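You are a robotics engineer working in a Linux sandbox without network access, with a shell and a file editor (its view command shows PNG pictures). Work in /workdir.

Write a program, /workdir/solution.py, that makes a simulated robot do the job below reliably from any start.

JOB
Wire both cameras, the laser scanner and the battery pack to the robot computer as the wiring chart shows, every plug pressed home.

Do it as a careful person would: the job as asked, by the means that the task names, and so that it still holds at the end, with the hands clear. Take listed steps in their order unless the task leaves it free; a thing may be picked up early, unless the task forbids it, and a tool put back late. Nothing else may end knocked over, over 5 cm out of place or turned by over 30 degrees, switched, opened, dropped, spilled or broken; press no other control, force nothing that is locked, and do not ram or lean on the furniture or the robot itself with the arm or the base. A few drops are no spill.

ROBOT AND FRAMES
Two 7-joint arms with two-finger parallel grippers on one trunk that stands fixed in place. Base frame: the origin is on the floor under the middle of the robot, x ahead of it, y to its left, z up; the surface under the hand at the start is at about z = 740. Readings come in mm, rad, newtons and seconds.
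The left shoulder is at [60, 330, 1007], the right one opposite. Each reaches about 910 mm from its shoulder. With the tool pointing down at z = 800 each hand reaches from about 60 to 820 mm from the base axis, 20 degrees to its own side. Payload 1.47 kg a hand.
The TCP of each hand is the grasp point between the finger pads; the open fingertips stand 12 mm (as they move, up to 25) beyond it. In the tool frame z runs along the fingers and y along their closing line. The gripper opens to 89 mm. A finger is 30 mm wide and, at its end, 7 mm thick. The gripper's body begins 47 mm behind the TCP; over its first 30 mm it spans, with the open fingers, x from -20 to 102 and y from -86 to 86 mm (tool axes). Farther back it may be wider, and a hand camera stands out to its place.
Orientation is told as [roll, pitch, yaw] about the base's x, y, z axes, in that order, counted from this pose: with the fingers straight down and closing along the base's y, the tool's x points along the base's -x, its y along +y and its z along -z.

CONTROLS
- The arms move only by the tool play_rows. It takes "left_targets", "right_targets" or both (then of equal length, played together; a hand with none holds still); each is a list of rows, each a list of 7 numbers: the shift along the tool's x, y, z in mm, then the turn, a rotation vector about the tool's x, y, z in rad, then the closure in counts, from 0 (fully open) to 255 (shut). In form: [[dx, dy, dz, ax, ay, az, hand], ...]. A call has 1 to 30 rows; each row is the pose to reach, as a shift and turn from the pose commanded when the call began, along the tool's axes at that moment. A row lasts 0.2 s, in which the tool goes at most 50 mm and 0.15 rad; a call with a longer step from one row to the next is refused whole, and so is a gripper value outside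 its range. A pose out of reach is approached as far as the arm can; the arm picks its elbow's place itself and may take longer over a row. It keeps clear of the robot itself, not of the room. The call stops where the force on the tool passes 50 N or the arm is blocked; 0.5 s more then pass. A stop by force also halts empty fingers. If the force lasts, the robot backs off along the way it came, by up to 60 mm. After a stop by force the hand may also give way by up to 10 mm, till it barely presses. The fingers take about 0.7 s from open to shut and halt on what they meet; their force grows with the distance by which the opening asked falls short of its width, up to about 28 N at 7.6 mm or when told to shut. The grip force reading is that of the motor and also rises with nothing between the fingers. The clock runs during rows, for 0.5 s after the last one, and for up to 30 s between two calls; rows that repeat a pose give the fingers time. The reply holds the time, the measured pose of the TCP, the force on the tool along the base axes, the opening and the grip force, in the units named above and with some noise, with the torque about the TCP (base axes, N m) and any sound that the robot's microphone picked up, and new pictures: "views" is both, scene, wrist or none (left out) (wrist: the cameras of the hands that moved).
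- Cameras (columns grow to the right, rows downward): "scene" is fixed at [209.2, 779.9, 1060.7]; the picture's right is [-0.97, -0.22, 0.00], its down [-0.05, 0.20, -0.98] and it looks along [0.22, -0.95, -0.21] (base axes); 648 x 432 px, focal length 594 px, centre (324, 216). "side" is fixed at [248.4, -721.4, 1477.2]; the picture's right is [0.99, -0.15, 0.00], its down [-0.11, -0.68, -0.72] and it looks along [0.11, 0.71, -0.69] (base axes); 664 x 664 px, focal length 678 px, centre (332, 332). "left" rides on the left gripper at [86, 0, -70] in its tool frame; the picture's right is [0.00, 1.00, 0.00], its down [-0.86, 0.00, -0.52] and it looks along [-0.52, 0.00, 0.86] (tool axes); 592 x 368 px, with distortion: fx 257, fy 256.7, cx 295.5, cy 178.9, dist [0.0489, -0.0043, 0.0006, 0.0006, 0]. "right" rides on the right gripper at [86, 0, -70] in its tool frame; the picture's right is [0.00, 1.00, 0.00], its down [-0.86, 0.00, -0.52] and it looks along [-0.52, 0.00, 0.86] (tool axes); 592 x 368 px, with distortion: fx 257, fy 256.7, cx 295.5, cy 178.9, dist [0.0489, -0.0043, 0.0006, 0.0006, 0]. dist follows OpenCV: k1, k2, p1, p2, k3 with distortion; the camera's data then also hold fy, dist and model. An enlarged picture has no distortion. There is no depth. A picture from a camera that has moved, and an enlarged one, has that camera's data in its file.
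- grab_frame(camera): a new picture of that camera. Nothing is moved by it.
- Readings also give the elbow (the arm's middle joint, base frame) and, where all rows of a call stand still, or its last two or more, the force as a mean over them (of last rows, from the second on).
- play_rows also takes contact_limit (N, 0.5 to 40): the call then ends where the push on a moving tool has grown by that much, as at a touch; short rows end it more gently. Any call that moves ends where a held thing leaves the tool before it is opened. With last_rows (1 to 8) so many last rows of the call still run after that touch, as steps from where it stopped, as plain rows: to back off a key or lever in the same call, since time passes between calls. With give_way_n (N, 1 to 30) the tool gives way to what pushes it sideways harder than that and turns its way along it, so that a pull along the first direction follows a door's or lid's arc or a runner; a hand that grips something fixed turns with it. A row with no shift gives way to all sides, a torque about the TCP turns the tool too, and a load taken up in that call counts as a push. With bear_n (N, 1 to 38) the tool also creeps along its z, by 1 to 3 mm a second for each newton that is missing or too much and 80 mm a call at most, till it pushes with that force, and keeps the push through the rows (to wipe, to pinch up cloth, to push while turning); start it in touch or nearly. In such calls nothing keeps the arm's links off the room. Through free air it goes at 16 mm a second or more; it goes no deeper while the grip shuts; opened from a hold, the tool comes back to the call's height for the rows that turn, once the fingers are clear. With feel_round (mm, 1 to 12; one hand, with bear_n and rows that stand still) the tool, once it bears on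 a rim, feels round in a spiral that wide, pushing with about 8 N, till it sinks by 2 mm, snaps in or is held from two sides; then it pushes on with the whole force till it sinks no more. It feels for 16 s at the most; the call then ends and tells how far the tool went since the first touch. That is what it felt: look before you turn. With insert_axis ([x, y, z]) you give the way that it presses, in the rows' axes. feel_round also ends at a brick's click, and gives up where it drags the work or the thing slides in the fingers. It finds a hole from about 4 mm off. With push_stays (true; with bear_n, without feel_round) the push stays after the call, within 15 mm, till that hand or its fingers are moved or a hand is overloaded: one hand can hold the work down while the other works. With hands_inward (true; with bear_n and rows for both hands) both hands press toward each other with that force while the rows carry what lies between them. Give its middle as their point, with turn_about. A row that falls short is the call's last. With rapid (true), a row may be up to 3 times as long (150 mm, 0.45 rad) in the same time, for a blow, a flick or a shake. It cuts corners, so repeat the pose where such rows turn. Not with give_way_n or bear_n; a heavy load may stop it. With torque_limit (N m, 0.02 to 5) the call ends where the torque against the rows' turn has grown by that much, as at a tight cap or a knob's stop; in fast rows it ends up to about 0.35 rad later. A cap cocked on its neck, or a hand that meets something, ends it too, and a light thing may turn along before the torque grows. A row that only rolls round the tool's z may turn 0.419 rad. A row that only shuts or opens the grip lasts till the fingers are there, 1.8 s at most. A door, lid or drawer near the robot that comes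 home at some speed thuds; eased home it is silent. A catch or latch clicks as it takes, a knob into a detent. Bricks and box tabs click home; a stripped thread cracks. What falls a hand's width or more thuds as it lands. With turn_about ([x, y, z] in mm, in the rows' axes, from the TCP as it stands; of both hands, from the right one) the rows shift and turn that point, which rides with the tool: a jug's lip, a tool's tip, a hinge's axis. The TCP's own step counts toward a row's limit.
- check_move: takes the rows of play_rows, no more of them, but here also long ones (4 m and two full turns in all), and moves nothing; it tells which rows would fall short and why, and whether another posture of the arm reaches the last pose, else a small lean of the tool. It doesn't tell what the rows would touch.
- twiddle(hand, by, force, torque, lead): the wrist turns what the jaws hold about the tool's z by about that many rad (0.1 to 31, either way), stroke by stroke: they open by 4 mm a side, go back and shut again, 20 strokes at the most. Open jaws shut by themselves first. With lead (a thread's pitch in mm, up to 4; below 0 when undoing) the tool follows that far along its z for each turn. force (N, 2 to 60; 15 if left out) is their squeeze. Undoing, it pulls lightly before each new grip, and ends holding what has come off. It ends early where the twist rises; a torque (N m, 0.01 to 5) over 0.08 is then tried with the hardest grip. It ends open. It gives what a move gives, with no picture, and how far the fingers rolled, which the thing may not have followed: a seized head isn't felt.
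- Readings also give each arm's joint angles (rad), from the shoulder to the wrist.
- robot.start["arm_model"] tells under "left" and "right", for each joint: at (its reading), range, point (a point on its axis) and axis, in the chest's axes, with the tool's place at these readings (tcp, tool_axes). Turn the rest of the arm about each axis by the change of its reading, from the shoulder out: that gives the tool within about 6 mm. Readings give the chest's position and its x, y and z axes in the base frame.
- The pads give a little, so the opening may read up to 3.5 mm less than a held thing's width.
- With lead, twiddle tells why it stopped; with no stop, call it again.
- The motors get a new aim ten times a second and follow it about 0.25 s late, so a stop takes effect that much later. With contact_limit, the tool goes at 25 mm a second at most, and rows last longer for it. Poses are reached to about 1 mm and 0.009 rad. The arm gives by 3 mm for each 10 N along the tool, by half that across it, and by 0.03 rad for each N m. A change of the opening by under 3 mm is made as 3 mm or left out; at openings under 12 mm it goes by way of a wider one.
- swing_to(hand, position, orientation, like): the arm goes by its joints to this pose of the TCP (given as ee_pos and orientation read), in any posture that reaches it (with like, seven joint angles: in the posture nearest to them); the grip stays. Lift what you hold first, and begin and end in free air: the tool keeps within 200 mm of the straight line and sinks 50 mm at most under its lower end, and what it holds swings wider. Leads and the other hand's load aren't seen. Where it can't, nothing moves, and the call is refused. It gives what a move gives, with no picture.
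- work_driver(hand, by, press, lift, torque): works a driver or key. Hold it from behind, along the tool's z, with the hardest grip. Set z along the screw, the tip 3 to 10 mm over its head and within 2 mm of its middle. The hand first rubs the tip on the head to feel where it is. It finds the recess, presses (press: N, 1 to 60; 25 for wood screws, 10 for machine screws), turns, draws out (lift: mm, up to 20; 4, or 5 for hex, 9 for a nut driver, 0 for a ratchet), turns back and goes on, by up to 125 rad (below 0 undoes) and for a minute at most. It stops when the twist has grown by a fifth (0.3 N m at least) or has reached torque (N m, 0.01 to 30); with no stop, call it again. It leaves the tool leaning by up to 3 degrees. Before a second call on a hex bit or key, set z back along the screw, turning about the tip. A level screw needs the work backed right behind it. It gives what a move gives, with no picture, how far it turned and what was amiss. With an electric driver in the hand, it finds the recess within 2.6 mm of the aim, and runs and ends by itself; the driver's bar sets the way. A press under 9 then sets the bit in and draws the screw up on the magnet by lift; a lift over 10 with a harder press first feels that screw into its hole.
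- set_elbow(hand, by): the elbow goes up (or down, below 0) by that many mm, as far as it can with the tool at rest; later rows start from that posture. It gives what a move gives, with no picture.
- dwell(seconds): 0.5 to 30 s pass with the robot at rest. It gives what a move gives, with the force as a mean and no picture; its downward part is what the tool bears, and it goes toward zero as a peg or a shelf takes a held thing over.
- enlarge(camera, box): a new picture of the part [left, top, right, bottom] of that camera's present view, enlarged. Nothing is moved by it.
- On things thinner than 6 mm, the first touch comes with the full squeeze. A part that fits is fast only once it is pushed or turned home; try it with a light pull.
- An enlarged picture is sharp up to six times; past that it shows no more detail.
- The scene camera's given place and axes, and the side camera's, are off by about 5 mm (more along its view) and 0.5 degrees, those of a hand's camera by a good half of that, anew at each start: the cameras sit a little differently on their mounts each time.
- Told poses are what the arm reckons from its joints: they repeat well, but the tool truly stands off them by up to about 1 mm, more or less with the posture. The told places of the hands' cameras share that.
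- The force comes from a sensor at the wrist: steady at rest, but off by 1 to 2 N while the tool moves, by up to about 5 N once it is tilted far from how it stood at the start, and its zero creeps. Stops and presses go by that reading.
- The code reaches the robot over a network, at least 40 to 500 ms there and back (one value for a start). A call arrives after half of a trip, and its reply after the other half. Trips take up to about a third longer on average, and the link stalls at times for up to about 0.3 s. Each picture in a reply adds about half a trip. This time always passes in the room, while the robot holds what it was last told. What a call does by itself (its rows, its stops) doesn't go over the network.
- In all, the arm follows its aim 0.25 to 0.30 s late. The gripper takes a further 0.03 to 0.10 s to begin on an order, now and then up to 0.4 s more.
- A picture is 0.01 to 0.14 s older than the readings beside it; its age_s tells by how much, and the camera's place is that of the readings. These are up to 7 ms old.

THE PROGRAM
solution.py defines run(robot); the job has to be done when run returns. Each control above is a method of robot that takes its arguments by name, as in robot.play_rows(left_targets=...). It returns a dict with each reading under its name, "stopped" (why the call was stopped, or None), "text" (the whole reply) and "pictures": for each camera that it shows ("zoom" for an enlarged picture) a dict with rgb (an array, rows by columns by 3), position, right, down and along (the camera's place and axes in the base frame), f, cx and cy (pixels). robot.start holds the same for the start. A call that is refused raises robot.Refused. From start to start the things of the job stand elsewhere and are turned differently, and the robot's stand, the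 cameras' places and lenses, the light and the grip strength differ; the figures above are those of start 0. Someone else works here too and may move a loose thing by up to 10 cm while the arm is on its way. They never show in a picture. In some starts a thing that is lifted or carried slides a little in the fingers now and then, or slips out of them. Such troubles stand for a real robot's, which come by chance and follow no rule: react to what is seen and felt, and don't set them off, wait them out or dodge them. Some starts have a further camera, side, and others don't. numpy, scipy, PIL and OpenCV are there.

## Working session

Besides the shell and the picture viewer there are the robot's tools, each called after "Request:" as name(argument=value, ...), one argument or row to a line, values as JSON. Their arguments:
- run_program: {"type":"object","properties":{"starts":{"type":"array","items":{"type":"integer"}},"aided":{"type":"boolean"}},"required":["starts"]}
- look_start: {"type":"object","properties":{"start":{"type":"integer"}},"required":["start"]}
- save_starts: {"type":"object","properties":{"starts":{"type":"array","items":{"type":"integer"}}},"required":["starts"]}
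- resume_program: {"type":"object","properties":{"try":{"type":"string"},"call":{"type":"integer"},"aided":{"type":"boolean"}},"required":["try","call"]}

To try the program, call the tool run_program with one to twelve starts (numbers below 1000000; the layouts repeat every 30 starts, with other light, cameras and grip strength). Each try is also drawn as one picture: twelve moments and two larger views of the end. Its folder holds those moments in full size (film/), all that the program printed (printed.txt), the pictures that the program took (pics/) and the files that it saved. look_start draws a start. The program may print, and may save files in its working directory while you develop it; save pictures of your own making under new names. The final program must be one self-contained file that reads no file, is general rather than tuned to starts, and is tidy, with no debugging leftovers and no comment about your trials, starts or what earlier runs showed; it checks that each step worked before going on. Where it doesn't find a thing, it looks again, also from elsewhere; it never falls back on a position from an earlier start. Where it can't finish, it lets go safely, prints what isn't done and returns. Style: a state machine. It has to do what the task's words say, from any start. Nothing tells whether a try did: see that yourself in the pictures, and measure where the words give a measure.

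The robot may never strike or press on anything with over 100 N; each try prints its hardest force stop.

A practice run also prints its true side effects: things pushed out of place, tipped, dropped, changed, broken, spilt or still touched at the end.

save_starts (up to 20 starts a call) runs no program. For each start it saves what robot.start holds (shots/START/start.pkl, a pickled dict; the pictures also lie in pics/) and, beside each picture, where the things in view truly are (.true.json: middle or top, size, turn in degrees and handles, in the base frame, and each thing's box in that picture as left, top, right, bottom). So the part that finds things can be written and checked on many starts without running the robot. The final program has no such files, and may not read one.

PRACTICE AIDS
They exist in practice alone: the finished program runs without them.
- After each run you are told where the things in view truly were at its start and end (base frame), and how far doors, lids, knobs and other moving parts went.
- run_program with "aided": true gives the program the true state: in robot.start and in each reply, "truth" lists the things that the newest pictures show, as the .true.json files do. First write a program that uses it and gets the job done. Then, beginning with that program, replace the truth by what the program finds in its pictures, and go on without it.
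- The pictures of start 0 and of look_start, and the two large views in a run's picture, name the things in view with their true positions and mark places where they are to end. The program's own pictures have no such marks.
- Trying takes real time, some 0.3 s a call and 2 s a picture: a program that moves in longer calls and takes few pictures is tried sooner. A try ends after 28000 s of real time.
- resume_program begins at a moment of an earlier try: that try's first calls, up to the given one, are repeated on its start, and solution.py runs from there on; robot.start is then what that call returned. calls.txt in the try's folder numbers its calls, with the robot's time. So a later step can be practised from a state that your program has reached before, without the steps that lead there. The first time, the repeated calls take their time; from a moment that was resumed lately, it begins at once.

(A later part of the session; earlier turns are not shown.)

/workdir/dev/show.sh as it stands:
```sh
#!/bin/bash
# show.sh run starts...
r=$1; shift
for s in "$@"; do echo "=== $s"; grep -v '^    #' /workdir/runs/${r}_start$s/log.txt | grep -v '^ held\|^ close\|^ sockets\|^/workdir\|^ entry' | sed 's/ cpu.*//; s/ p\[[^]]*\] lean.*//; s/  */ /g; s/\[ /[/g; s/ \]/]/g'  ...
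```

View /tmp/m.png

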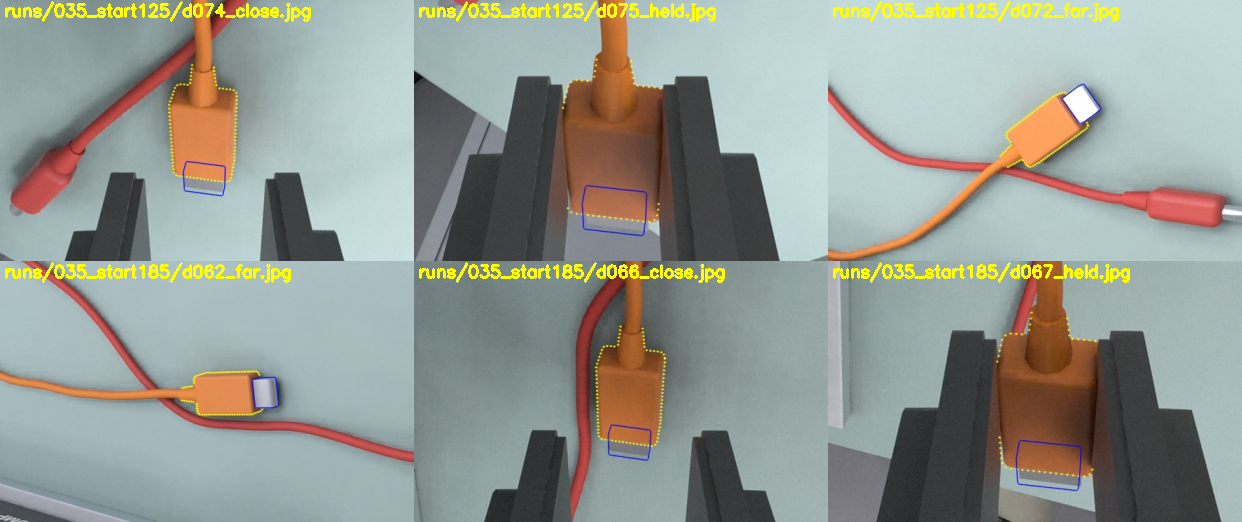

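Request:
run_program(
  starts=[100,101,102,103,104,105,106,107,108,109,110,111],
)

```text
start 100: the program ran to its end; ended at 527 s after 410 calls; force stops 0; side effects: none; picture: runs/036_start100/film.png
truly, at the start (base frame, mm): green lead middle [468.0, -15.0, 743.0]; green plug middle [465.0, 152.0, 746.0], turned 1.0 degrees; green plug middle [471.0, -182.0, 746.0], turned 1.0 degrees; red lead middle [546.0, -40.0, 743.0]; red plug middle [552.0, 106.0, 746.0], turned -3.0 degrees; red plug middle [539.0, -186.0, 746.0], turned -3.0 degrees; orange lead middle [432.0, -76.0, 743.0]; orange plug middle [427.0, 109.0, 745.0], turned 1.0 degrees; orange plug middle [437.0, -261.0, 745.0], turned 1.0 degrees; purple lead middle [375.0, -77.0, 743.0]; purple plug middle [361.0, 128.0, 745.0], turned 4.0 degrees; purple plug middle [388.0, -282.0, 745.0], turned 4.0 degrees; drive unit middle [438.0, -382.0, 771.0], turned -90.0 degrees; battery middle [545.0, -380.0, 751.0], turned -86.0 degrees; drive unit middle [438.0, -468.0, 771.0], turned -90.0 degrees; motor board middle [545.0, -460.0, 751.0], turned -93.0 degrees
truly, at the end (base frame, mm): green lead middle [638.0, 33.0, 877.0]; green plug middle [611.0, 100.0, 790.0], turned 90.0 degrees; green plug middle [625.0, -46.0, 801.0], turned -90.0 degrees; red lead middle [622.0, -131.0, 876.0]; red plug middle [615.0, -156.0, 796.0], turned 69.0 degrees; red plug middle [625.0, -82.0, 802.0], turned -87.0 degrees; orange lead middle [641.0, 96.0, 889.0]; orange plug middle [639.0, 177.0, 803.0], turned 89.0 degrees; orange plug middle [625.0, -10.0, 803.0], turned -91.0 degrees; purple lead middle [657.0, -96.0, 878.0]; purple plug middle [624.0, 26.0, 803.0], turned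 90.0 degrees; purple plug middle [639.0, -233.0, 803.0], turned -89.0 degrees; drive unit middle [438.0, -382.0, 771.0], turned -90.0 degrees; battery middle [545.0, -380.0, 751.0], turned -86.0 degrees; drive unit middle [438.0, -468.0, 771.0], turned -90.0 degrees; motor board middle [545.0, -460.0, 751.0], turned -93.0 degrees
All eight plugs are home.

start 101: the program ran to its end; ended at 458 s after 388 calls; force stops 0; side effects: none; picture: runs/036_start101/film.png
truly, at the start (base frame, mm): green lead middle [420.0, 117.0, 743.0]; green plug middle [405.0, 283.0, 746.0], turned 4.0 degrees; green plug middle [444.0, -49.0, 746.0], turned 10.0 degrees; red lead middle [482.0, -25.0, 743.0]; red plug middle [482.0, 121.0, 746.0], turned 0.0 degrees; red plug middle [480.0, -171.0, 746.0], turned 0.0 degrees; orange lead middle [408.0, 19.0, 743.0]; orange plug middle [393.0, 203.0, 745.0], turned 4.0 degrees; orange plug middle [423.0, -166.0, 745.0], turned 5.0 degrees; purple lead middle [336.0, 53.0, 743.0]; purple plug middle [350.0, 258.0, 745.0], turned -4.0 degrees; purple plug middle [323.0, -152.0, 745.0], turned -4.0 degrees; battery middle [495.0, -280.0, 751.0], turned -86.0 degrees; drive unit middle [388.0, -282.0, 771.0], turned -90.0 degrees; top deck middle [605.0, -320.0, 748.0], turned -88.0 degrees; wiring chart middle [810.0, 77.0, 873.0], turned -83.0 degrees
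truly, at the end (base frame, mm): green lead middle [584.0, 132.0, 879.0]; green plug middle [561.0, 200.0, 791.0], turned 92.0 degrees; green plug middle [575.0, 54.0, 801.0], turned -91.0 degrees; red lead middle [580.0, -12.0, 878.0]; red plug middle [574.0, 18.0, 803.0], turned 150.0 degrees; red plug middle [565.0, -56.0, 796.0], turned -125.0 degrees; orange lead middle [589.0, 193.0, 889.0]; orange plug middle [588.0, 277.0, 803.0], turned 88.0 degrees; orange plug middle [574.0, 90.0, 803.0], turned -90.0 degrees; purple lead middle [589.0, 0.0, 890.0]; purple plug middle [574.0, 126.0, 803.0], turned 89.0 degrees; purple plug middle [589.0, -133.0, 803.0], turned -89.0 degrees; drive unit middle [388.0, -282.0, 771.0], turned -90.0 degrees; battery middle [495.0, -280.0, 751.0], turned -86.0 degrees; drive unit middle [388.0, -368.0, 771.0], turned -90.0 degrees; motor board middle [495.0, -360.0, 751.0], turned -93.0 degrees
All eight plugs are home.

start 102: the program ran to its end; ended at 591 s after 512 calls; force stops 0; side effects: none; picture: runs/036_start102/film.png
truly, at the start (base frame, mm): green lead middle [336.0, 105.0, 743.0]; green plug middle [369.0, 268.0, 746.0], turned -14.0 degrees; green plug middle [311.0, -61.0, 746.0], turned -7.0 degrees; red lead middle [371.0, 55.0, 743.0]; red plug middle [367.0, 201.0, 746.0], turned 1.0 degrees; red plug middle [374.0, -90.0, 746.0], turned 1.0 degrees; orange lead middle [311.0, 168.0, 744.0]; orange plug middle [374.0, 342.0, 745.0], turned -17.0 degrees; orange plug middle [214.0, 13.0, 745.0], turned -44.0 degrees; purple lead middle [280.0, 110.0, 743.0]; purple plug middle [294.0, 315.0, 745.0], turned -4.0 degrees; purple plug middle [266.0, -95.0, 745.0], turned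 -8.0 degrees; drive unit middle [288.0, -232.0, 771.0], turned -90.0 degrees; battery middle [395.0, -230.0, 751.0], turned -86.0 degrees; wiring chart middle [709.0, 111.0, 873.0], turned -93.0 degrees; top deck middle [505.0, -270.0, 748.0], turned -88.0 degrees
truly, at the end (base frame, mm): green lead middle [478.0, 178.0, 881.0]; green plug middle [461.0, 250.0, 791.0], turned 90.0 degrees; green plug middle [475.0, 104.0, 801.0], turned -89.0 degrees; red lead middle [473.0, 40.0, 879.0]; red plug middle [475.0, 68.0, 802.0], turned 92.0 degrees; red plug middle [465.0, -6.0, 796.0], turned -91.0 degrees; orange lead middle [457.0, 203.0, 831.0]; orange plug middle [475.0, 140.0, 803.0], turned 88.0 degrees; orange plug middle [488.0, 327.0, 803.0], turned -89.0 degrees; purple lead middle [488.0, 51.0, 890.0]; purple plug middle [475.0, 176.0, 803.0], turned 88.0 degrees; purple plug middle [489.0, -83.0, 803.0], turned -88.0 degrees; drive unit middle [288.0, -232.0, 771.0], turned -90.0 degrees; battery middle [395.0, -230.0, 751.0], turned -86.0 degrees; drive unit middle [288.0, -318.0, 771.0], turned -90.0 degrees; motor board middle [395.0, -310.0, 751.0], turned -93.0 degrees
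All eight plugs are home.

start 103: the program ran to its end; ended at 453 s after 392 calls; force stops 0; side effects: none; picture: runs/036_start103/film.png
truly, at the start (base frame, mm): green lead middle [388.0, -31.0, 743.0]; green plug middle [399.0, 136.0, 746.0], turned -4.0 degrees; green plug middle [376.0, -198.0, 746.0], turned -4.0 degrees; red lead middle [447.0, -4.0, 743.0]; red plug middle [458.0, 141.0, 746.0], turned -5.0 degrees; red plug middle [435.0, -149.0, 746.0], turned -5.0 degrees; orange lead middle [331.0, -82.0, 743.0]; orange plug middle [362.0, 96.0, 745.0], turned 4.0 degrees; orange plug middle [274.0, -257.0, 745.0], turned -14.0 degrees; purple lead middle [317.0, 33.0, 744.0]; purple plug middle [273.0, 233.0, 745.0], turned 9.0 degrees; purple plug middle [345.0, -167.0, 745.0], turned -3.0 degrees; battery middle [445.0, -330.0, 751.0], turned -86.0 degrees; drive unit middle [337.0, -332.0, 771.0], turned -90.0 degrees; top deck middle [555.0, -370.0, 748.0], turned -88.0 degrees; motor board middle [445.0, -410.0, 751.0], turned -93.0 degrees
truly, at the end (base frame, mm): green lead middle [535.0, 68.0, 877.0]; green plug middle [511.0, 150.0, 791.0], turned 89.0 degrees; green plug middle [525.0, 4.0, 801.0], turned -89.0 degrees; red lead middle [532.0, -81.0, 874.0]; red plug middle [515.0, -106.0, 796.0], turned 101.0 degrees; red plug middle [525.0, -32.0, 802.0], turned -119.0 degrees; orange lead middle [542.0, 130.0, 891.0]; orange plug middle [539.0, 227.0, 803.0], turned 89.0 degrees; orange plug middle [526.0, 40.0, 803.0], turned -89.0 degrees; purple lead middle [543.0, -62.0, 887.0]; purple plug middle [525.0, 76.0, 803.0], turned 89.0 degrees; purple plug middle [539.0, -183.0, 802.0], turned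 -91.0 degrees; drive unit middle [337.0, -332.0, 771.0], turned -90.0 degrees; battery middle [445.0, -330.0, 751.0], turned -86.0 degrees; drive unit middle [337.0, -418.0, 771.0], turned -90.0 degrees; motor board middle [445.0, -410.0, 751.0], turned -93.0 degrees
All eight plugs are home.

start 104: the program ran to its end; ended at 573 s after 468 calls; force stops 0; side effects: none; picture: runs/036_start104/film.png
truly, at the start (base frame, mm): green lead middle [444.0, 121.0, 743.0]; green plug middle [460.0, 288.0, 746.0], turned -5.0 degrees; green plug middle [428.0, -46.0, 746.0], turned -5.0 degrees; red lead middle [486.0, 18.0, 743.0]; red plug middle [465.0, 163.0, 746.0], turned 8.0 degrees; red plug middle [505.0, -126.0, 746.0], turned 8.0 degrees; orange lead middle [389.0, 141.0, 743.0]; orange plug middle [401.0, 326.0, 745.0], turned -4.0 degrees; orange plug middle [377.0, -44.0, 745.0], turned -4.0 degrees; purple lead middle [348.0, 66.0, 743.0]; purple plug middle [329.0, 271.0, 745.0], turned 5.0 degrees; purple plug middle [367.0, -138.0, 745.0], turned 5.0 degrees; drive unit middle [388.0, -232.0, 771.0], turned -90.0 degrees; battery middle [495.0, -230.0, 751.0], turned -86.0 degrees; drive unit middle [388.0, -318.0, 771.0], turned -90.0 degrees; motor board middle [495.0, -310.0, 751.0], turned -93.0 degrees
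truly, at the end (base frame, mm): green lead middle [581.0, 180.0, 880.0]; green plug middle [561.0, 250.0, 791.0], turned 92.0 degrees; green plug middle [575.0, 104.0, 801.0], turned -89.0 degrees; red lead middle [574.0, 37.0, 880.0]; red plug middle [575.0, 68.0, 802.0], turned 88.0 degrees; red plug middle [565.0, -6.0, 797.0], turned -91.0 degrees; orange lead middle [589.0, 228.0, 891.0]; orange plug middle [588.0, 327.0, 803.0], turned 91.0 degrees; orange plug middle [574.0, 140.0, 803.0], turned -89.0 degrees; purple lead middle [574.0, 55.0, 841.0]; purple plug middle [575.0, 176.0, 803.0], turned 88.0 degrees; purple plug middle [589.0, -83.0, 803.0], turned -91.0 degrees; drive unit middle [388.0, -232.0, 771.0], turned -90.0 degrees; battery middle [495.0, -230.0, 751.0], turned -86.0 degrees; drive unit middle [388.0, -318.0, 771.0], turned -90.0 degrees; motor board middle [495.0, -310.0, 751.0], turned -93.0 degrees
All eight plugs are home.

start 105: the program ran to its end; ended at 681 s after 442 calls; force stops 0; side effects: none; picture: runs/036_start105/film.png
truly, at the start (base frame, mm): green lead middle [329.0, -126.0, 745.0]; green plug middle [386.0, 30.0, 746.0], turned -24.0 degrees; green plug middle [320.0, -290.0, 746.0], turned 12.0 degrees; red lead middle [427.0, -145.0, 743.0]; red plug middle [429.0, 1.0, 746.0], turned -1.0 degrees; red plug middle [424.0, -291.0, 746.0], turned -1.0 degrees; orange lead middle [346.0, -45.0, 743.0]; orange plug middle [348.0, 140.0, 745.0], turned -9.0 degrees; orange plug middle [358.0, -230.0, 745.0], turned 1.0 degrees; purple lead middle [293.0, -139.0, 743.0]; purple plug middle [308.0, 66.0, 745.0], turned -4.0 degrees; purple plug middle [278.0, -344.0, 745.0], turned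 -4.0 degrees; drive unit middle [338.0, -432.0, 771.0], turned -90.0 degrees; battery middle [445.0, -430.0, 751.0], turned -86.0 degrees; drive unit middle [338.0, -518.0, 771.0], turned -90.0 degrees; motor board middle [445.0, -510.0, 751.0], turned -93.0 degrees
truly, at the end (base frame, mm): green lead middle [540.0, -33.0, 873.0]; green plug middle [511.0, 51.0, 791.0], turned 90.0 degrees; green plug middle [525.0, -96.0, 801.0], turned -91.0 degrees; red lead middle [524.0, -177.0, 879.0]; red plug middle [525.0, -132.0, 802.0], turned 89.0 degrees; red plug middle [515.0, -206.0, 796.0], turned -114.0 degrees; orange lead middle [549.0, 30.0, 889.0]; orange plug middle [539.0, 127.0, 803.0], turned 90.0 degrees; orange plug middle [525.0, -60.0, 803.0], turned -88.0 degrees; purple lead middle [546.0, -151.0, 887.0]; purple plug middle [525.0, -24.0, 803.0], turned 91.0 degrees; purple plug middle [539.0, -283.0, 803.0], turned -89.0 degrees; drive unit middle [338.0, -432.0, 771.0], turned -90.0 degrees; battery middle [445.0, -430.0, 751.0], turned -86.0 degrees; drive unit middle [338.0, -518.0, 771.0], turned -90.0 degrees; motor board middle [445.0, -510.0, 751.0], turned -93.0 degrees
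approach: there is no room to take the orange plug from here
approach: there is no room to take the orange plug from here
All eight plugs are home.

start 106: the program ran to its end; ended at 493 s after 382 calls; force stops 0; side effects: none; picture: runs/036_start106/film.png
truly, at the start (base frame, mm): green lead middle [409.0, 87.0, 743.0]; green plug middle [387.0, 253.0, 746.0], turned 7.0 degrees; green plug middle [430.0, -79.0, 746.0], turned 7.0 degrees; red lead middle [489.0, 36.0, 743.0]; red plug middle [505.0, 181.0, 746.0], turned -7.0 degrees; red plug middle [472.0, -108.0, 746.0], turned -7.0 degrees; orange lead middle [414.0, -68.0, 743.0]; orange plug middle [380.0, 115.0, 745.0], turned 10.0 degrees; orange plug middle [447.0, -250.0, 745.0], turned 10.0 degrees; purple lead middle [327.0, 26.0, 743.0]; purple plug middle [313.0, 231.0, 745.0], turned 4.0 degrees; purple plug middle [342.0, -179.0, 745.0], turned 4.0 degrees; drive unit middle [388.0, -332.0, 771.0], turned -90.0 degrees; battery middle [495.0, -330.0, 751.0], turned -86.0 degrees; drive unit middle [388.0, -418.0, 771.0], turned -90.0 degrees; motor board middle [495.0, -410.0, 751.0], turned -93.0 degrees
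truly, at the end (base frame, mm): green lead middle [578.0, 68.0, 879.0]; green plug middle [561.0, 150.0, 791.0], turned 89.0 degrees; green plug middle [575.0, 4.0, 801.0], turned -88.0 degrees; red lead middle [572.0, -82.0, 876.0]; red plug middle [565.0, -106.0, 796.0], turned 95.0 degrees; red plug middle [575.0, -32.0, 802.0], turned -87.0 degrees; orange lead middle [583.0, 144.0, 890.0]; orange plug middle [588.0, 227.0, 803.0], turned 90.0 degrees; orange plug middle [575.0, 40.0, 803.0], turned -90.0 degrees; purple lead middle [588.0, -63.0, 886.0]; purple plug middle [575.0, 76.0, 803.0], turned 89.0 degrees; purple plug middle [589.0, -183.0, 803.0], turned -91.0 degrees; drive unit middle [388.0, -332.0, 771.0], turned -90.0 degrees; battery middle [495.0, -330.0, 751.0], turned -86.0 degrees; drive unit middle [388.0, -418.0, 771.0], turned -90.0 degrees; motor board middle [495.0, -410.0, 751.0], turned -93.0 degrees
All eight plugs are home.

start 107: the program ran to its end; ended at 619 s after 422 calls; force stops 0; side effects: none; picture: runs/036_start107/film.png
truly, at the start (base frame, mm): green lead middle [439.0, 34.0, 744.0]; green plug middle [428.0, 201.0, 746.0], turned 3.0 degrees; green plug middle [450.0, -133.0, 746.0], turned 3.0 degrees; red lead middle [442.0, 166.0, 743.0]; red plug middle [470.0, 309.0, 746.0], turned -11.0 degrees; red plug middle [414.0, 23.0, 746.0], turned -10.0 degrees; orange lead middle [391.0, 138.0, 743.0]; orange plug middle [386.0, 323.0, 745.0], turned 1.0 degrees; orange plug middle [396.0, -48.0, 745.0], turned 1.0 degrees; purple lead middle [350.0, 146.0, 743.0]; purple plug middle [351.0, 352.0, 745.0], turned 0.0 degrees; purple plug middle [350.0, -59.0, 745.0], turned 0.0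 degrees; drive unit middle [388.0, -232.0, 771.0], turned -90.0 degrees; battery middle [495.0, -230.0, 751.0], turned -86.0 degrees; drive unit middle [388.0, -318.0, 771.0], turned -90.0 degrees; motor board middle [495.0, -310.0, 751.0], turned -93.0 degrees
truly, at the end (base frame, mm): green lead middle [586.0, 179.0, 878.0]; green plug middle [561.0, 250.0, 791.0], turned 90.0 degrees; green plug middle [575.0, 104.0, 801.0], turned -90.0 degrees; red lead middle [572.0, 24.0, 876.0]; red plug middle [565.0, -6.0, 796.0], turned 86.0 degrees; red plug middle [575.0, 68.0, 802.0], turned -92.0 degrees; orange lead middle [562.0, 259.0, 838.0]; orange plug middle [589.0, 327.0, 803.0], turned 88.0 degrees; orange plug middle [575.0, 140.0, 803.0], turned -88.0 degrees; purple lead middle [601.0, 38.0, 884.0]; purple plug middle [575.0, 176.0, 803.0], turned 91.0 degrees; purple plug middle [589.0, -83.0, 803.0], turned -90.0 degrees; drive unit middle [388.0, -232.0, 771.0], turned -90.0 degrees; battery middle [495.0, -230.0, 751.0], turned -86.0 degrees; drive unit middle [388.0, -318.0, 771.0], turned -90.0 degrees; motor board middle [495.0, -310.0, 751.0], turned -93.0 degrees
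All eight plugs are home.

start 108: the program ran to its end; ended at 467 s after 378 calls; force stops 0; side effects: none; picture: runs/036_start108/film.png
truly, at the start (base frame, mm): green lead middle [339.0, -66.0, 743.0]; green plug middle [358.0, 100.0, 746.0], turned -6.0 degrees; green plug middle [321.0, -232.0, 746.0], turned -6.0 degrees; red lead middle [389.0, 52.0, 743.0]; red plug middle [390.0, 198.0, 746.0], turned -1.0 degrees; red plug middle [385.0, -93.0, 746.0], turned -1.0 degrees; orange lead middle [290.0, -11.0, 743.0]; orange plug middle [294.0, 175.0, 745.0], turned -1.0 degrees; orange plug middle [285.0, -196.0, 745.0], turned -1.0 degrees; purple lead middle [258.0, 45.0, 743.0]; purple plug middle [266.0, 250.0, 745.0], turned -2.0 degrees; purple plug middle [250.0, -161.0, 745.0], turned -2.0 degrees; wiring chart middle [713.0, -74.0, 873.0], turned -88.0 degrees; battery middle [395.0, -330.0, 751.0], turned -86.0 degrees; drive unit middle [287.0, -332.0, 771.0], turned -90.0 degrees; top deck middle [505.0, -370.0, 748.0], turned -88.0 degrees
truly, at the end (base frame, mm): green lead middle [487.0, 73.0, 877.0]; green plug middle [461.0, 150.0, 791.0], turned 92.0 degrees; green plug middle [475.0, 4.0, 801.0], turned -89.0 degrees; red lead middle [479.0, -83.0, 873.0]; red plug middle [465.0, -106.0, 796.0], turned 96.0 degrees; red plug middle [475.0, -32.0, 802.0], turned -124.0 degrees; orange lead middle [499.0, 132.0, 889.0]; orange plug middle [489.0, 227.0, 803.0], turned 89.0 degrees; orange plug middle [475.0, 40.0, 803.0], turned -91.0 degrees; purple lead middle [493.0, -63.0, 884.0]; purple plug middle [475.0, 76.0, 803.0], turned 89.0 degrees; purple plug middle [489.0, -183.0, 802.0], turned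 -91.0 degrees; drive unit middle [287.0, -332.0, 771.0], turned -90.0 degrees; battery middle [395.0, -330.0, 751.0], turned -86.0 degrees; drive unit middle [287.0, -418.0, 771.0], turned -90.0 degrees; motor board middle [395.0, -410.0, 751.0], turned -93.0 degrees
All eight plugs are home.

start 109: the program ran to its end; ended at 584 s after 475 calls; force stops 0; side effects: none; picture: runs/036_start109/film.png
truly, at the start (base frame, mm): green lead middle [401.0, -10.0, 745.0]; green plug middle [417.0, 156.0, 746.0], turned -5.0 degrees; green plug middle [409.0, -177.0, 746.0], turned 14.0 degrees; red lead middle [475.0, 16.0, 743.0]; red plug middle [490.0, 161.0, 746.0], turned -6.0 degrees; red plug middle [458.0, -129.0, 746.0], turned -6.0 degrees; orange lead middle [415.0, -113.0, 743.0]; orange plug middle [394.0, 70.0, 745.0], turned -6.0 degrees; orange plug middle [451.0, -295.0, 745.0], turned 8.0 degrees; purple lead middle [358.0, -82.0, 743.0]; purple plug middle [355.0, 123.0, 745.0], turned 1.0 degrees; purple plug middle [361.0, -288.0, 745.0], turned 1.0 degrees; drive unit middle [388.0, -382.0, 771.0], turned -90.0 degrees; battery middle [495.0, -380.0, 751.0], turned -86.0 degrees; drive unit middle [388.0, -468.0, 771.0], turned -90.0 degrees; motor board middle [495.0, -460.0, 751.0], turned -93.0 degrees
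truly, at the end (base frame, mm): green lead middle [575.0, 18.0, 880.0]; green plug middle [561.0, 100.0, 791.0], turned 90.0 degrees; green plug middle [575.0, -46.0, 801.0], turned -91.0 degrees; red lead middle [581.0, -129.0, 875.0]; red plug middle [565.0, -156.0, 796.0], turned 89.0 degrees; red plug middle [575.0, -82.0, 802.0], turned -89.0 degrees; orange lead middle [572.0, 84.0, 828.0]; orange plug middle [589.0, 177.0, 803.0], turned 89.0 degrees; orange plug middle [575.0, -10.0, 803.0], turned -90.0 degrees; purple lead middle [572.0, -100.0, 850.0]; purple plug middle [575.0, 26.0, 803.0], turned 88.0 degrees; purple plug middle [589.0, -233.0, 803.0], turned -89.0 degrees; drive unit middle [388.0, -382.0, 771.0], turned -90.0 degrees; battery middle [495.0, -380.0, 751.0], turned -86.0 degrees; drive unit middle [388.0, -468.0, 771.0], turned -90.0 degrees; motor board middle [495.0, -460.0, 751.0], turned -93.0 degrees
approach: the red plug is no longer where it was
carry: the right arm finds no way
All eight plugs are home.

start 110: the program ran to its end; ended at 533 s after 373 calls; force stops 0; side effects: none; picture: runs/036_start110/film.png
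truly, at the start (base frame, mm): green lead middle [417.0, 32.0, 743.0]; green plug middle [391.0, 197.0, 746.0], turned 9.0 degrees; green plug middle [443.0, -134.0, 746.0], turned 9.0 degrees; red lead middle [498.0, -10.0, 743.0]; red plug middle [502.0, 136.0, 746.0], turned -2.0 degrees; red plug middle [494.0, -156.0, 746.0], turned -2.0 degrees; orange lead middle [401.0, -84.0, 743.0]; orange plug middle [353.0, 94.0, 745.0], turned 19.0 degrees; orange plug middle [427.0, -268.0, 745.0], turned 4.0 degrees; purple lead middle [324.0, -82.0, 743.0]; purple plug middle [315.0, 124.0, 745.0], turned 3.0 degrees; purple plug middle [333.0, -287.0, 745.0], turned 3.0 degrees; drive unit middle [388.0, -382.0, 771.0], turned -90.0 degrees; battery middle [495.0, -380.0, 751.0], turned -86.0 degrees; drive unit middle [388.0, -468.0, 771.0], turned -90.0 degrees; motor board middle [495.0, -460.0, 751.0], turned -93.0 degrees
truly, at the end (base frame, mm): green lead middle [590.0, 20.0, 875.0]; green plug middle [561.0, 100.0, 791.0], turned 91.0 degrees; green plug middle [575.0, -46.0, 801.0], turned -92.0 degrees; red lead middle [579.0, -132.0, 874.0]; red plug middle [565.0, -156.0, 796.0], turned 89.0 degrees; red plug middle [575.0, -82.0, 802.0], turned -117.0 degrees; orange lead middle [591.0, 96.0, 889.0]; orange plug middle [589.0, 177.0, 803.0], turned 91.0 degrees; orange plug middle [575.0, -10.0, 803.0], turned -91.0 degrees; purple lead middle [603.0, -97.0, 881.0]; purple plug middle [575.0, 26.0, 803.0], turned 92.0 degrees; purple plug middle [589.0, -233.0, 803.0], turned -91.0 degrees; drive unit middle [388.0, -382.0, 771.0], turned -90.0 degrees; battery middle [495.0, -380.0, 751.0], turned -86.0 degrees; drive unit middle [388.0, -468.0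, 771.0], turned -90.0 degrees; motor board middle [495.0, -460.0, 751.0], turned -93.0 degrees
All eight plugs are home.

start 111: the program ran to its end; ended at 546 s after 415 calls; force stops 0; side effects: none; picture: runs/036_start111/film.png
truly, at the start (base frame, mm): green lead middle [328.0, 110.0, 743.0]; green plug middle [322.0, 277.0, 746.0], turned 0.0 degrees; green plug middle [338.0, -57.0, 746.0], turned 5.0 degrees; red lead middle [399.0, 67.0, 743.0]; red plug middle [389.0, 212.0, 746.0], turned 3.0 degrees; red plug middle [407.0, -79.0, 746.0], turned 4.0 degrees; orange lead middle [316.0, 1.0, 743.0]; orange plug middle [289.0, 185.0, 745.0], turned 8.0 degrees; orange plug middle [342.0, -183.0, 745.0], turned 8.0 degrees; purple lead middle [261.0, -12.0, 743.0]; purple plug middle [228.0, 191.0, 745.0], turned 9.0 degrees; purple plug middle [294.0, -215.0, 745.0], turned 9.0 degrees; drive unit middle [288.0, -282.0, 771.0], turned -90.0 degrees; battery middle [395.0, -280.0, 751.0], turned -86.0 degrees; drive unit middle [288.0, -368.0, 771.0], turned -90.0 degrees; motor board middle [395.0, -360.0, 751.0], turned -93.0 degrees
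truly, at the end (base frame, mm): green lead middle [482.0, 119.0, 878.0]; green plug middle [461.0, 200.0, 791.0], turned 91.0 degrees; green plug middle [475.0, 54.0, 800.0], turned -89.0 degrees; red lead middle [499.0, -25.0, 867.0]; red plug middle [475.0, 18.0, 802.0], turned 91.0 degrees; red plug middle [465.0, -56.0, 796.0], turned -119.0 degrees; orange lead middle [489.0, 197.0, 888.0]; orange plug middle [488.0, 277.0, 803.0], turned 91.0 degrees; orange plug middle [475.0, 90.0, 803.0], turned -88.0 degrees; purple lead middle [497.0, 2.0, 886.0]; purple plug middle [475.0, 126.0, 803.0], turned 88.0 degrees; purple plug middle [489.0, -133.0, 803.0], turned -91.0 degrees; drive unit middle [288.0, -282.0, 771.0], turned -90.0 degrees; battery middle [395.0, -280.0, 751.0], turned -86.0 degrees; drive unit middle [288.0, -368.0, 771.0], turned -90.0 degrees; motor board middle [395.0, -360.0, 751.0], turned -93.0 degrees
All eight plugs are home.
```

```bash
cd /workdir; for s in 102 104 105 109; do dev/show.sh 036 $s | grep -v 'standing\|^ under\|^ press 1 SNAP\|^UPPER' | cut -c1-130; done; grep -h -B2 'no room' runs/036_start105/log.txt | cut -c1-200
```

```text
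=== 102
 plug red p[-107. 80. 744.6] d[-2 100 1] roll-2 [0.62, 0.72] d015
 plug red p[-101. -211.7 744.9] d[3 -100 -1] roll2 [0.32, 0.12] d017
#46 TASK red BATT right y-212 plan6.9 grasp0.9 (-1, 72)
 plug red p[-86.9 55.4 754.6] d[-62 54 -57] roll31 [0.91, 0.91] d022
#88 TASK red 12 V right y55 plan2.0 grasp0.1 (-1, 72)
 plug green p[-105.2 145.6 744.5] d[23 97 1] roll-0 [0.92, 0.95] d039
 plug green p[-162.9 -180.8 744.7] d[-12 -99 0] roll1 [0.5, 0.28] d041
#140 TASK green NET right y-181 plan5.3 grasp0.0 (-1, 72)
 plug green p[-82.2 175.5 753.] d[-73 55 -40] roll2 [0.76, 0.94] d046
#183 TASK green LASER right y176 plan18.0 grasp5.0 (1, 55)
 plug orange p[-101.2 221.7 744.6] d[28 96 2] roll0 [0.81, 0.89] d055
 plug orange p[-261.4 -107.3 744.] d[-70 -71 -1] roll0 [0.55, 0.37] d057
#235 TASK orange CAM B right y222 plan9.0 grasp2.9 (1, 45)
 plug orange p[-212.8 -101.8 745.4] d[-98 -13 -14] roll0 [0.79, 0.76] d062
#274 TASK orange LEFT right y-102 plan27.7 grasp8.1 (1, 55)
 plug orange p[-213.4 -102.1 745.3] d[-98 -13 -14] roll0 [0.81, 0.83] d064
#289 TASK orange LEFT right y-102 plan27.7 grasp8.1 (1, 55)
#289 TASK orange None right y-102 plan3.6 grasp2.2 ()
#289 DONE search
#295 DONE fetch
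#298 DONE lay_down
 plug orange p[-230.4 19.4 744.1] d[-92 38 -2] roll0 [0.95, 0.96] d066
#307 TASK orange LEFT right y19 plan23.9 grasp4.0 (1, 55)
 plug purple p[-180.5 193.7 744.1] d[7 100 0] roll-1 [0.68, 0.88] d071
 plug purple p[-208.8 -216.3 744.3] d[-13 -99 1] roll-0 [0.69, 0.54] d073
#350 TASK purple RIGHT right y-216 plan8.0 grasp0.1 (-1, 72)
 plug purple p[-156.1 56.2 748.] d[-71 70 0] roll89 [0.55, 0.94] d078
#392 TASK purple NONE
 plug purple p[-156. 56.2 746.8] d[-71 70 -1] roll89 [0.78, 0.87] d080
#406 TASK purple NONE
#406 TASK purple None right y56 plan3.3 grasp0.0 ()
#406 DONE search
#414 DONE fetch
#417 DONE lay_down
 plug purple p[-225.7 -211.5 743.4] d[-71 -70 0] roll-0 [0.55, 0.22] d082
#427 TASK purple CAM A right y-212 plan5.2 grasp0.1 (-1, 72)
INSPECT home ['12 V', 'BATT', 'CAM A', 'CAM B', 'LASER', 'LEFT', 'NET', 'RIGHT']
!! All eight plugs are home.
real 798
=== 104
 plug red p[-71. -247.9 746.1] d[14 -99 -1] roll1 [0.92, 0.93] d005
 plug red p[-111. 40.7 745.8] d[-14 99 1] roll-2 [0.92, 0.92] d007
#38 TASK red BATT right y-248 plan7.1 grasp0.9 (-1, 72)
 plug red p[-97. 44. 755.3] d[-70 42 -58] roll50 [0.95, 0.97] d014
#83 TASK red 12 V right y44 plan2.8 grasp0.1 (-1, 72)
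 plug green p[-115.8 163.5 746.6] d[9 100 1] roll-0 [0.89, 0.87] d021
 plug green p[-146.9 -166.2 746.6] d[-9 -100 0] roll-0 [0.87, 0.83] d023
#127 TASK green NET left y-166 plan5.1 grasp1.1 (1, 35)
 plug green p[-93.2 183. 752.1] d[-71 64 -29] roll1 [0.73, 0.93] d028
#166 TASK green LASER left y183 plan8.8 grasp2.0 (1, 55)
 plug orange p[-173.9 204.2 746.2] d[6 100 1] roll-0 [0.97, 0.98] d035
 plug orange p[-198.2 -165.9 746.] d[-7 -100 1] roll0 [0.92, 0.94] d037
#208 TASK orange LEFT left y204 plan15.1 grasp4.0 (1, 55)
 plug purple p[-245.4 149.5 746.2] d[-9 100 1] roll1 [0.79, 0.94] d039
 plug purple p[-207.9 -259.6 746.1] d[9 -100 3] roll2 [0.74, 0.7] d041
#212 TASK purple RIGHT right y-260 plan7.7 grasp0.1 (-1, 72)
 plug purple p[-202.2 35.9 749.1] d[-75 66 0] roll90 [0.98, 0.97] d046
#259 TASK purple NONE
 plug purple p[-202.1 35.6 748.9] d[-75 66 0] roll90 [0.87, 0.95] d048
#272 TASK purple NONE
#272 TASK purple None right y36 plan2.8 grasp0.0 ()
#272 DONE search
#279 DONE fetch
#282 DONE lay_down
 plug purple p[-241.9 -210.5 746.1] d[-88 -46 -7] roll-0 [0.89, 0.81] d050
#291 TASK purple CAM A right y-211 plan5.7 grasp0.1 (-1, 72)
 press 1 push_home at [0.7 0.6 2.5] 2.9@2 4.0@4 4.4@6 5.3@8 5.3@10 6.2@11 7.2@14 end [-0.5 0.1] [1.2 1.1]
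 PUSH_HOME True
 plug orange p[-174.5 204.1 746.1] d[6 100 2] roll-0 [0.94, 0.96] d056
 plug orange p[-198.6 -166.1 745.7] d[-6 -100 1] roll0 [0.91, 0.94] d058
#346 TASK orange LEFT left y204 plan15.1 grasp4.0 (1, 55)
 REFUSED left [1.41, 0.27, -1.45, 2.34, -2.71, -0.26, -1.29] [1.37, -0.43, -1.48, 2.6, -2.78, 0.41, -0.76]
 plug orange p[-130.2 -27.2 746.5] d[-78 -63 -8] roll1 [0.97, 0.97] d063
#384 TASK orange CAM B left y-27 plan10.3 grasp6.5 (1, 63)
INSPECT home ['12 V', 'BATT', 'CAM A', 'CAM B', 'LASER', 'LEFT', 'NET', 'RIGHT']
!! All eight plugs are home.
real 754
=== 105
 plug red p[-95.4 79.2 744.8] d[1 100 2] roll-2 [0.81, 0.85] d005
 plug red p[-101.1 -212.6 744.5] d[-2 -100 -1] roll2 [0.96, 0.94] d007
#38 TASK red 12 V left y79 plan6.3 grasp0.9 (-1, 72)
 plug red p[-75. -221. 752.] d[-78 -38 -50] roll13 [0.97, 0.91] d012
#80 TASK red BATT right y-221 plan4.9 grasp2.3 (1, 55)
 plug green p[-205. -210.5 744.7] d[21 -98 2] roll1 [0.87, 0.93] d019
 plug green p[-139.3 106.1 745.1] d[40 91 1] roll-0 [0.71, 0.77] d021
#120 TASK green LASER left y106 plan6.6 grasp1.1 (1, 45)
 plug green p[-163.6 -80.7 751.1] d[-69 -68 -26] roll17 [0.88, 0.88] d026
#161 TASK green NET left y-81 plan2.0 grasp0.0 (-1, 72)
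 plug orange p[-177. 218.5 744.2] d[15 99 2] roll0 [0.33, 0.61] d031
 plug orange p[-166.4 -152.1 744.2] d[1 -100 1] roll-0 [0.8, 0.71] d033
#203 TASK orange LEFT left y218 plan9.3 grasp0.1 (-1, 72)
 plug orange p[-119.8 -27.8 744.6] d[-77 -64 -6] roll1 [0.95, 0.95] d038
#245 TASK orange CAM B left y-28 plan9.3 grasp6.5 (-1, 80)
 fail d040 [[0.77]] 
!! approach: there is no room to take the orange plug from here
 plug orange p[-119.5 -27.9 744.6] d[-77 -64 -6] roll1 [0.92, 0.92] d041
#259 TASK orange CAM B right y-28 plan12.2 grasp6.5 (-1, 80)
 fail d043 [[0.82]] 
!! approach: there is no room to take the orange plug from here
 plug orange p[-119.4 -27.8 744.2] d[-77 -64 -6] roll1 [0.97, 0.98] d044
#277 TASK orange CAM B left y-28 plan12.3 grasp9.5 (-1, 80)
 plug orange p[-119.7 -28.2 744.3] d[-77 -64 -6] roll0 [0.93, 0.94] d046
#290 TASK orange CAM B left y-28 plan13.7 grasp9.5 (-1, 80)
#290 TASK orange None left y-28 plan2.7 grasp0.0 ()
#290 DONE search
#298 DONE fetch
#301 DONE lay_down
 plug orange p[-185.2 146.9 744.1] d[-89 46 0] roll0 [0.83, 0.89] d048
#311 TASK orange CAM B right y147 plan3.8 grasp0.1 (-1, 72)
 plug purple p[-246.3 -265.9 743.4] d[-7 -100 0] roll-1 [0.73, 0.46] d053
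 plug purple p[-217.3 144.7 744.3] d[6 100 2] roll-0 [0.71, 0.82] d055
#351 TASK purple RIGHT left y-266 plan16.1 grasp4.0 (-1, 62)
 plug purple p[-153.9 52.9 743.9] d[-74 68 0] roll-0 [0.94, 0.99] d060
#390 TASK purple CAM A right y53 plan3.5 grasp0.1 (-1, 72)
INSPECT home ['12 V', 'BATT', 'CAM A', 'CAM B', 'LASER', 'LEFT', 'NET', 'RIGHT']
!! All eight plugs are home.
real 775
=== 109
 plug red p[-84.7 189. 745.7] d[11 99 0] roll-2 [0.64, 0.76] d009
 plug red p[-116.8 -100.6 746.1] d[-11 -99 1] roll2 [0.48, 0.31] d011
#41 TASK red 12 V left y-101 plan6.6 grasp0.7 (-1, 80)
 plug red p[-56.7 129.8 754.4] d[-36 74 -57] roll34 [0.65, 0.67] d016
#86 TASK red BATT left y130 plan7.1 grasp2.8 (1, 35)
 fail d018 [[0.6], [0.69], [0.63], [0.6], [0.62]] 
!! approach: the red plug is no longer where it was
 plug red p[-56.3 129.8 754.6] d[-36 74 -57] roll34 [0.93, 0.8] d019
#105 TASK red BATT left y130 plan6.9 grasp5.6 (1, 35)
 plug green p[-156.9 182.4 746.] d[8 100 1] roll-0 [0.66, 0.77] d032
 plug green p[-166.1 -146.9 746.8] d[23 -97 2] roll0 [0.71, 0.76] d034
#152 TASK green LASER right y182 plan5.1 grasp1.1 (1, 45)
 plug green p[-160.1 -91.1 754.3] d[-45 -83 -33] roll90 [0.77, 0.59] d039
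#192 TASK green NET right y-91 plan15.8 grasp13.4 (1, 45)
 plug green p[-160.1 -90.2 754.4] d[-44 -83 -33] roll90 [0.38, 0.39] d041
#205 TASK green NET right y-90 plan15.8 grasp13.4 (1, 45)
#205 DONE search
!! carry: the right arm finds no way
#219 DONE lay_down
 plug green p[-167.8 224.2 745.9] d[-39 92 0] roll-1 [0.9, 0.95] d045
#228 TASK green NET left y224 plan5.5 grasp0.0 (-1, 72)
 plug orange p[-125.1 -266.4 745.5] d[13 -99 1] roll1 [0.54, 0.27] d050
 plug orange p[-181. 100.3 744.8] d[-3 100 1] roll-1 [0.4, 0.6] d052
#273 TASK orange CAM B right y-266 plan6.5 grasp0.1 (-1, 72)
 plug orange p[-194.5 119.1 744.8] d[-86 52 0] roll-0 [0.45, 0.49] d057
#314 TASK orange LEFT left y119 plan7.5 grasp0.1 (-1, 72)
 plug purple p[-219.6 152.1 744.8] d[1 100 0] roll-0 [0.07, 0.28] d062
 plug purple p[-214.4 -258.6 745.8] d[1 -100 0] roll1 [0.23, 0.07] d064
#356 TASK purple RIGHT right y-259 plan10.3 grasp2.3 (1, 35)
 REFUSED right [-1.14, -0.37, 1.2, 2.58, 1.26, 0.8, 1.48] [-0.76, 0.47, 1.37, 2.4, 1.53, -0.72, 1.85]
 plug purple p[-156.4 58.3 744.8] d[-66 75 0] roll1 [0.41, 0.82] d069
#394 TASK purple CAM A right y58 plan2.9 grasp0.1 (-1, 72)
INSPECT home ['12 V', 'BATT', 'CAM A', 'CAM B', 'LASER', 'LEFT', 'NET', 'RIGHT']
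!! All eight plugs are home.
real 740
    # off [-0.5  0.4 -0.2]
  fail d040 [[0.77]] 
!! approach: there is no room to take the orange plug from here
--
    # off [ 0.2  0.4 -0.4]
  fail d043 [[0.82]] 
!! approach: there is no room to take the orange plug from here
```

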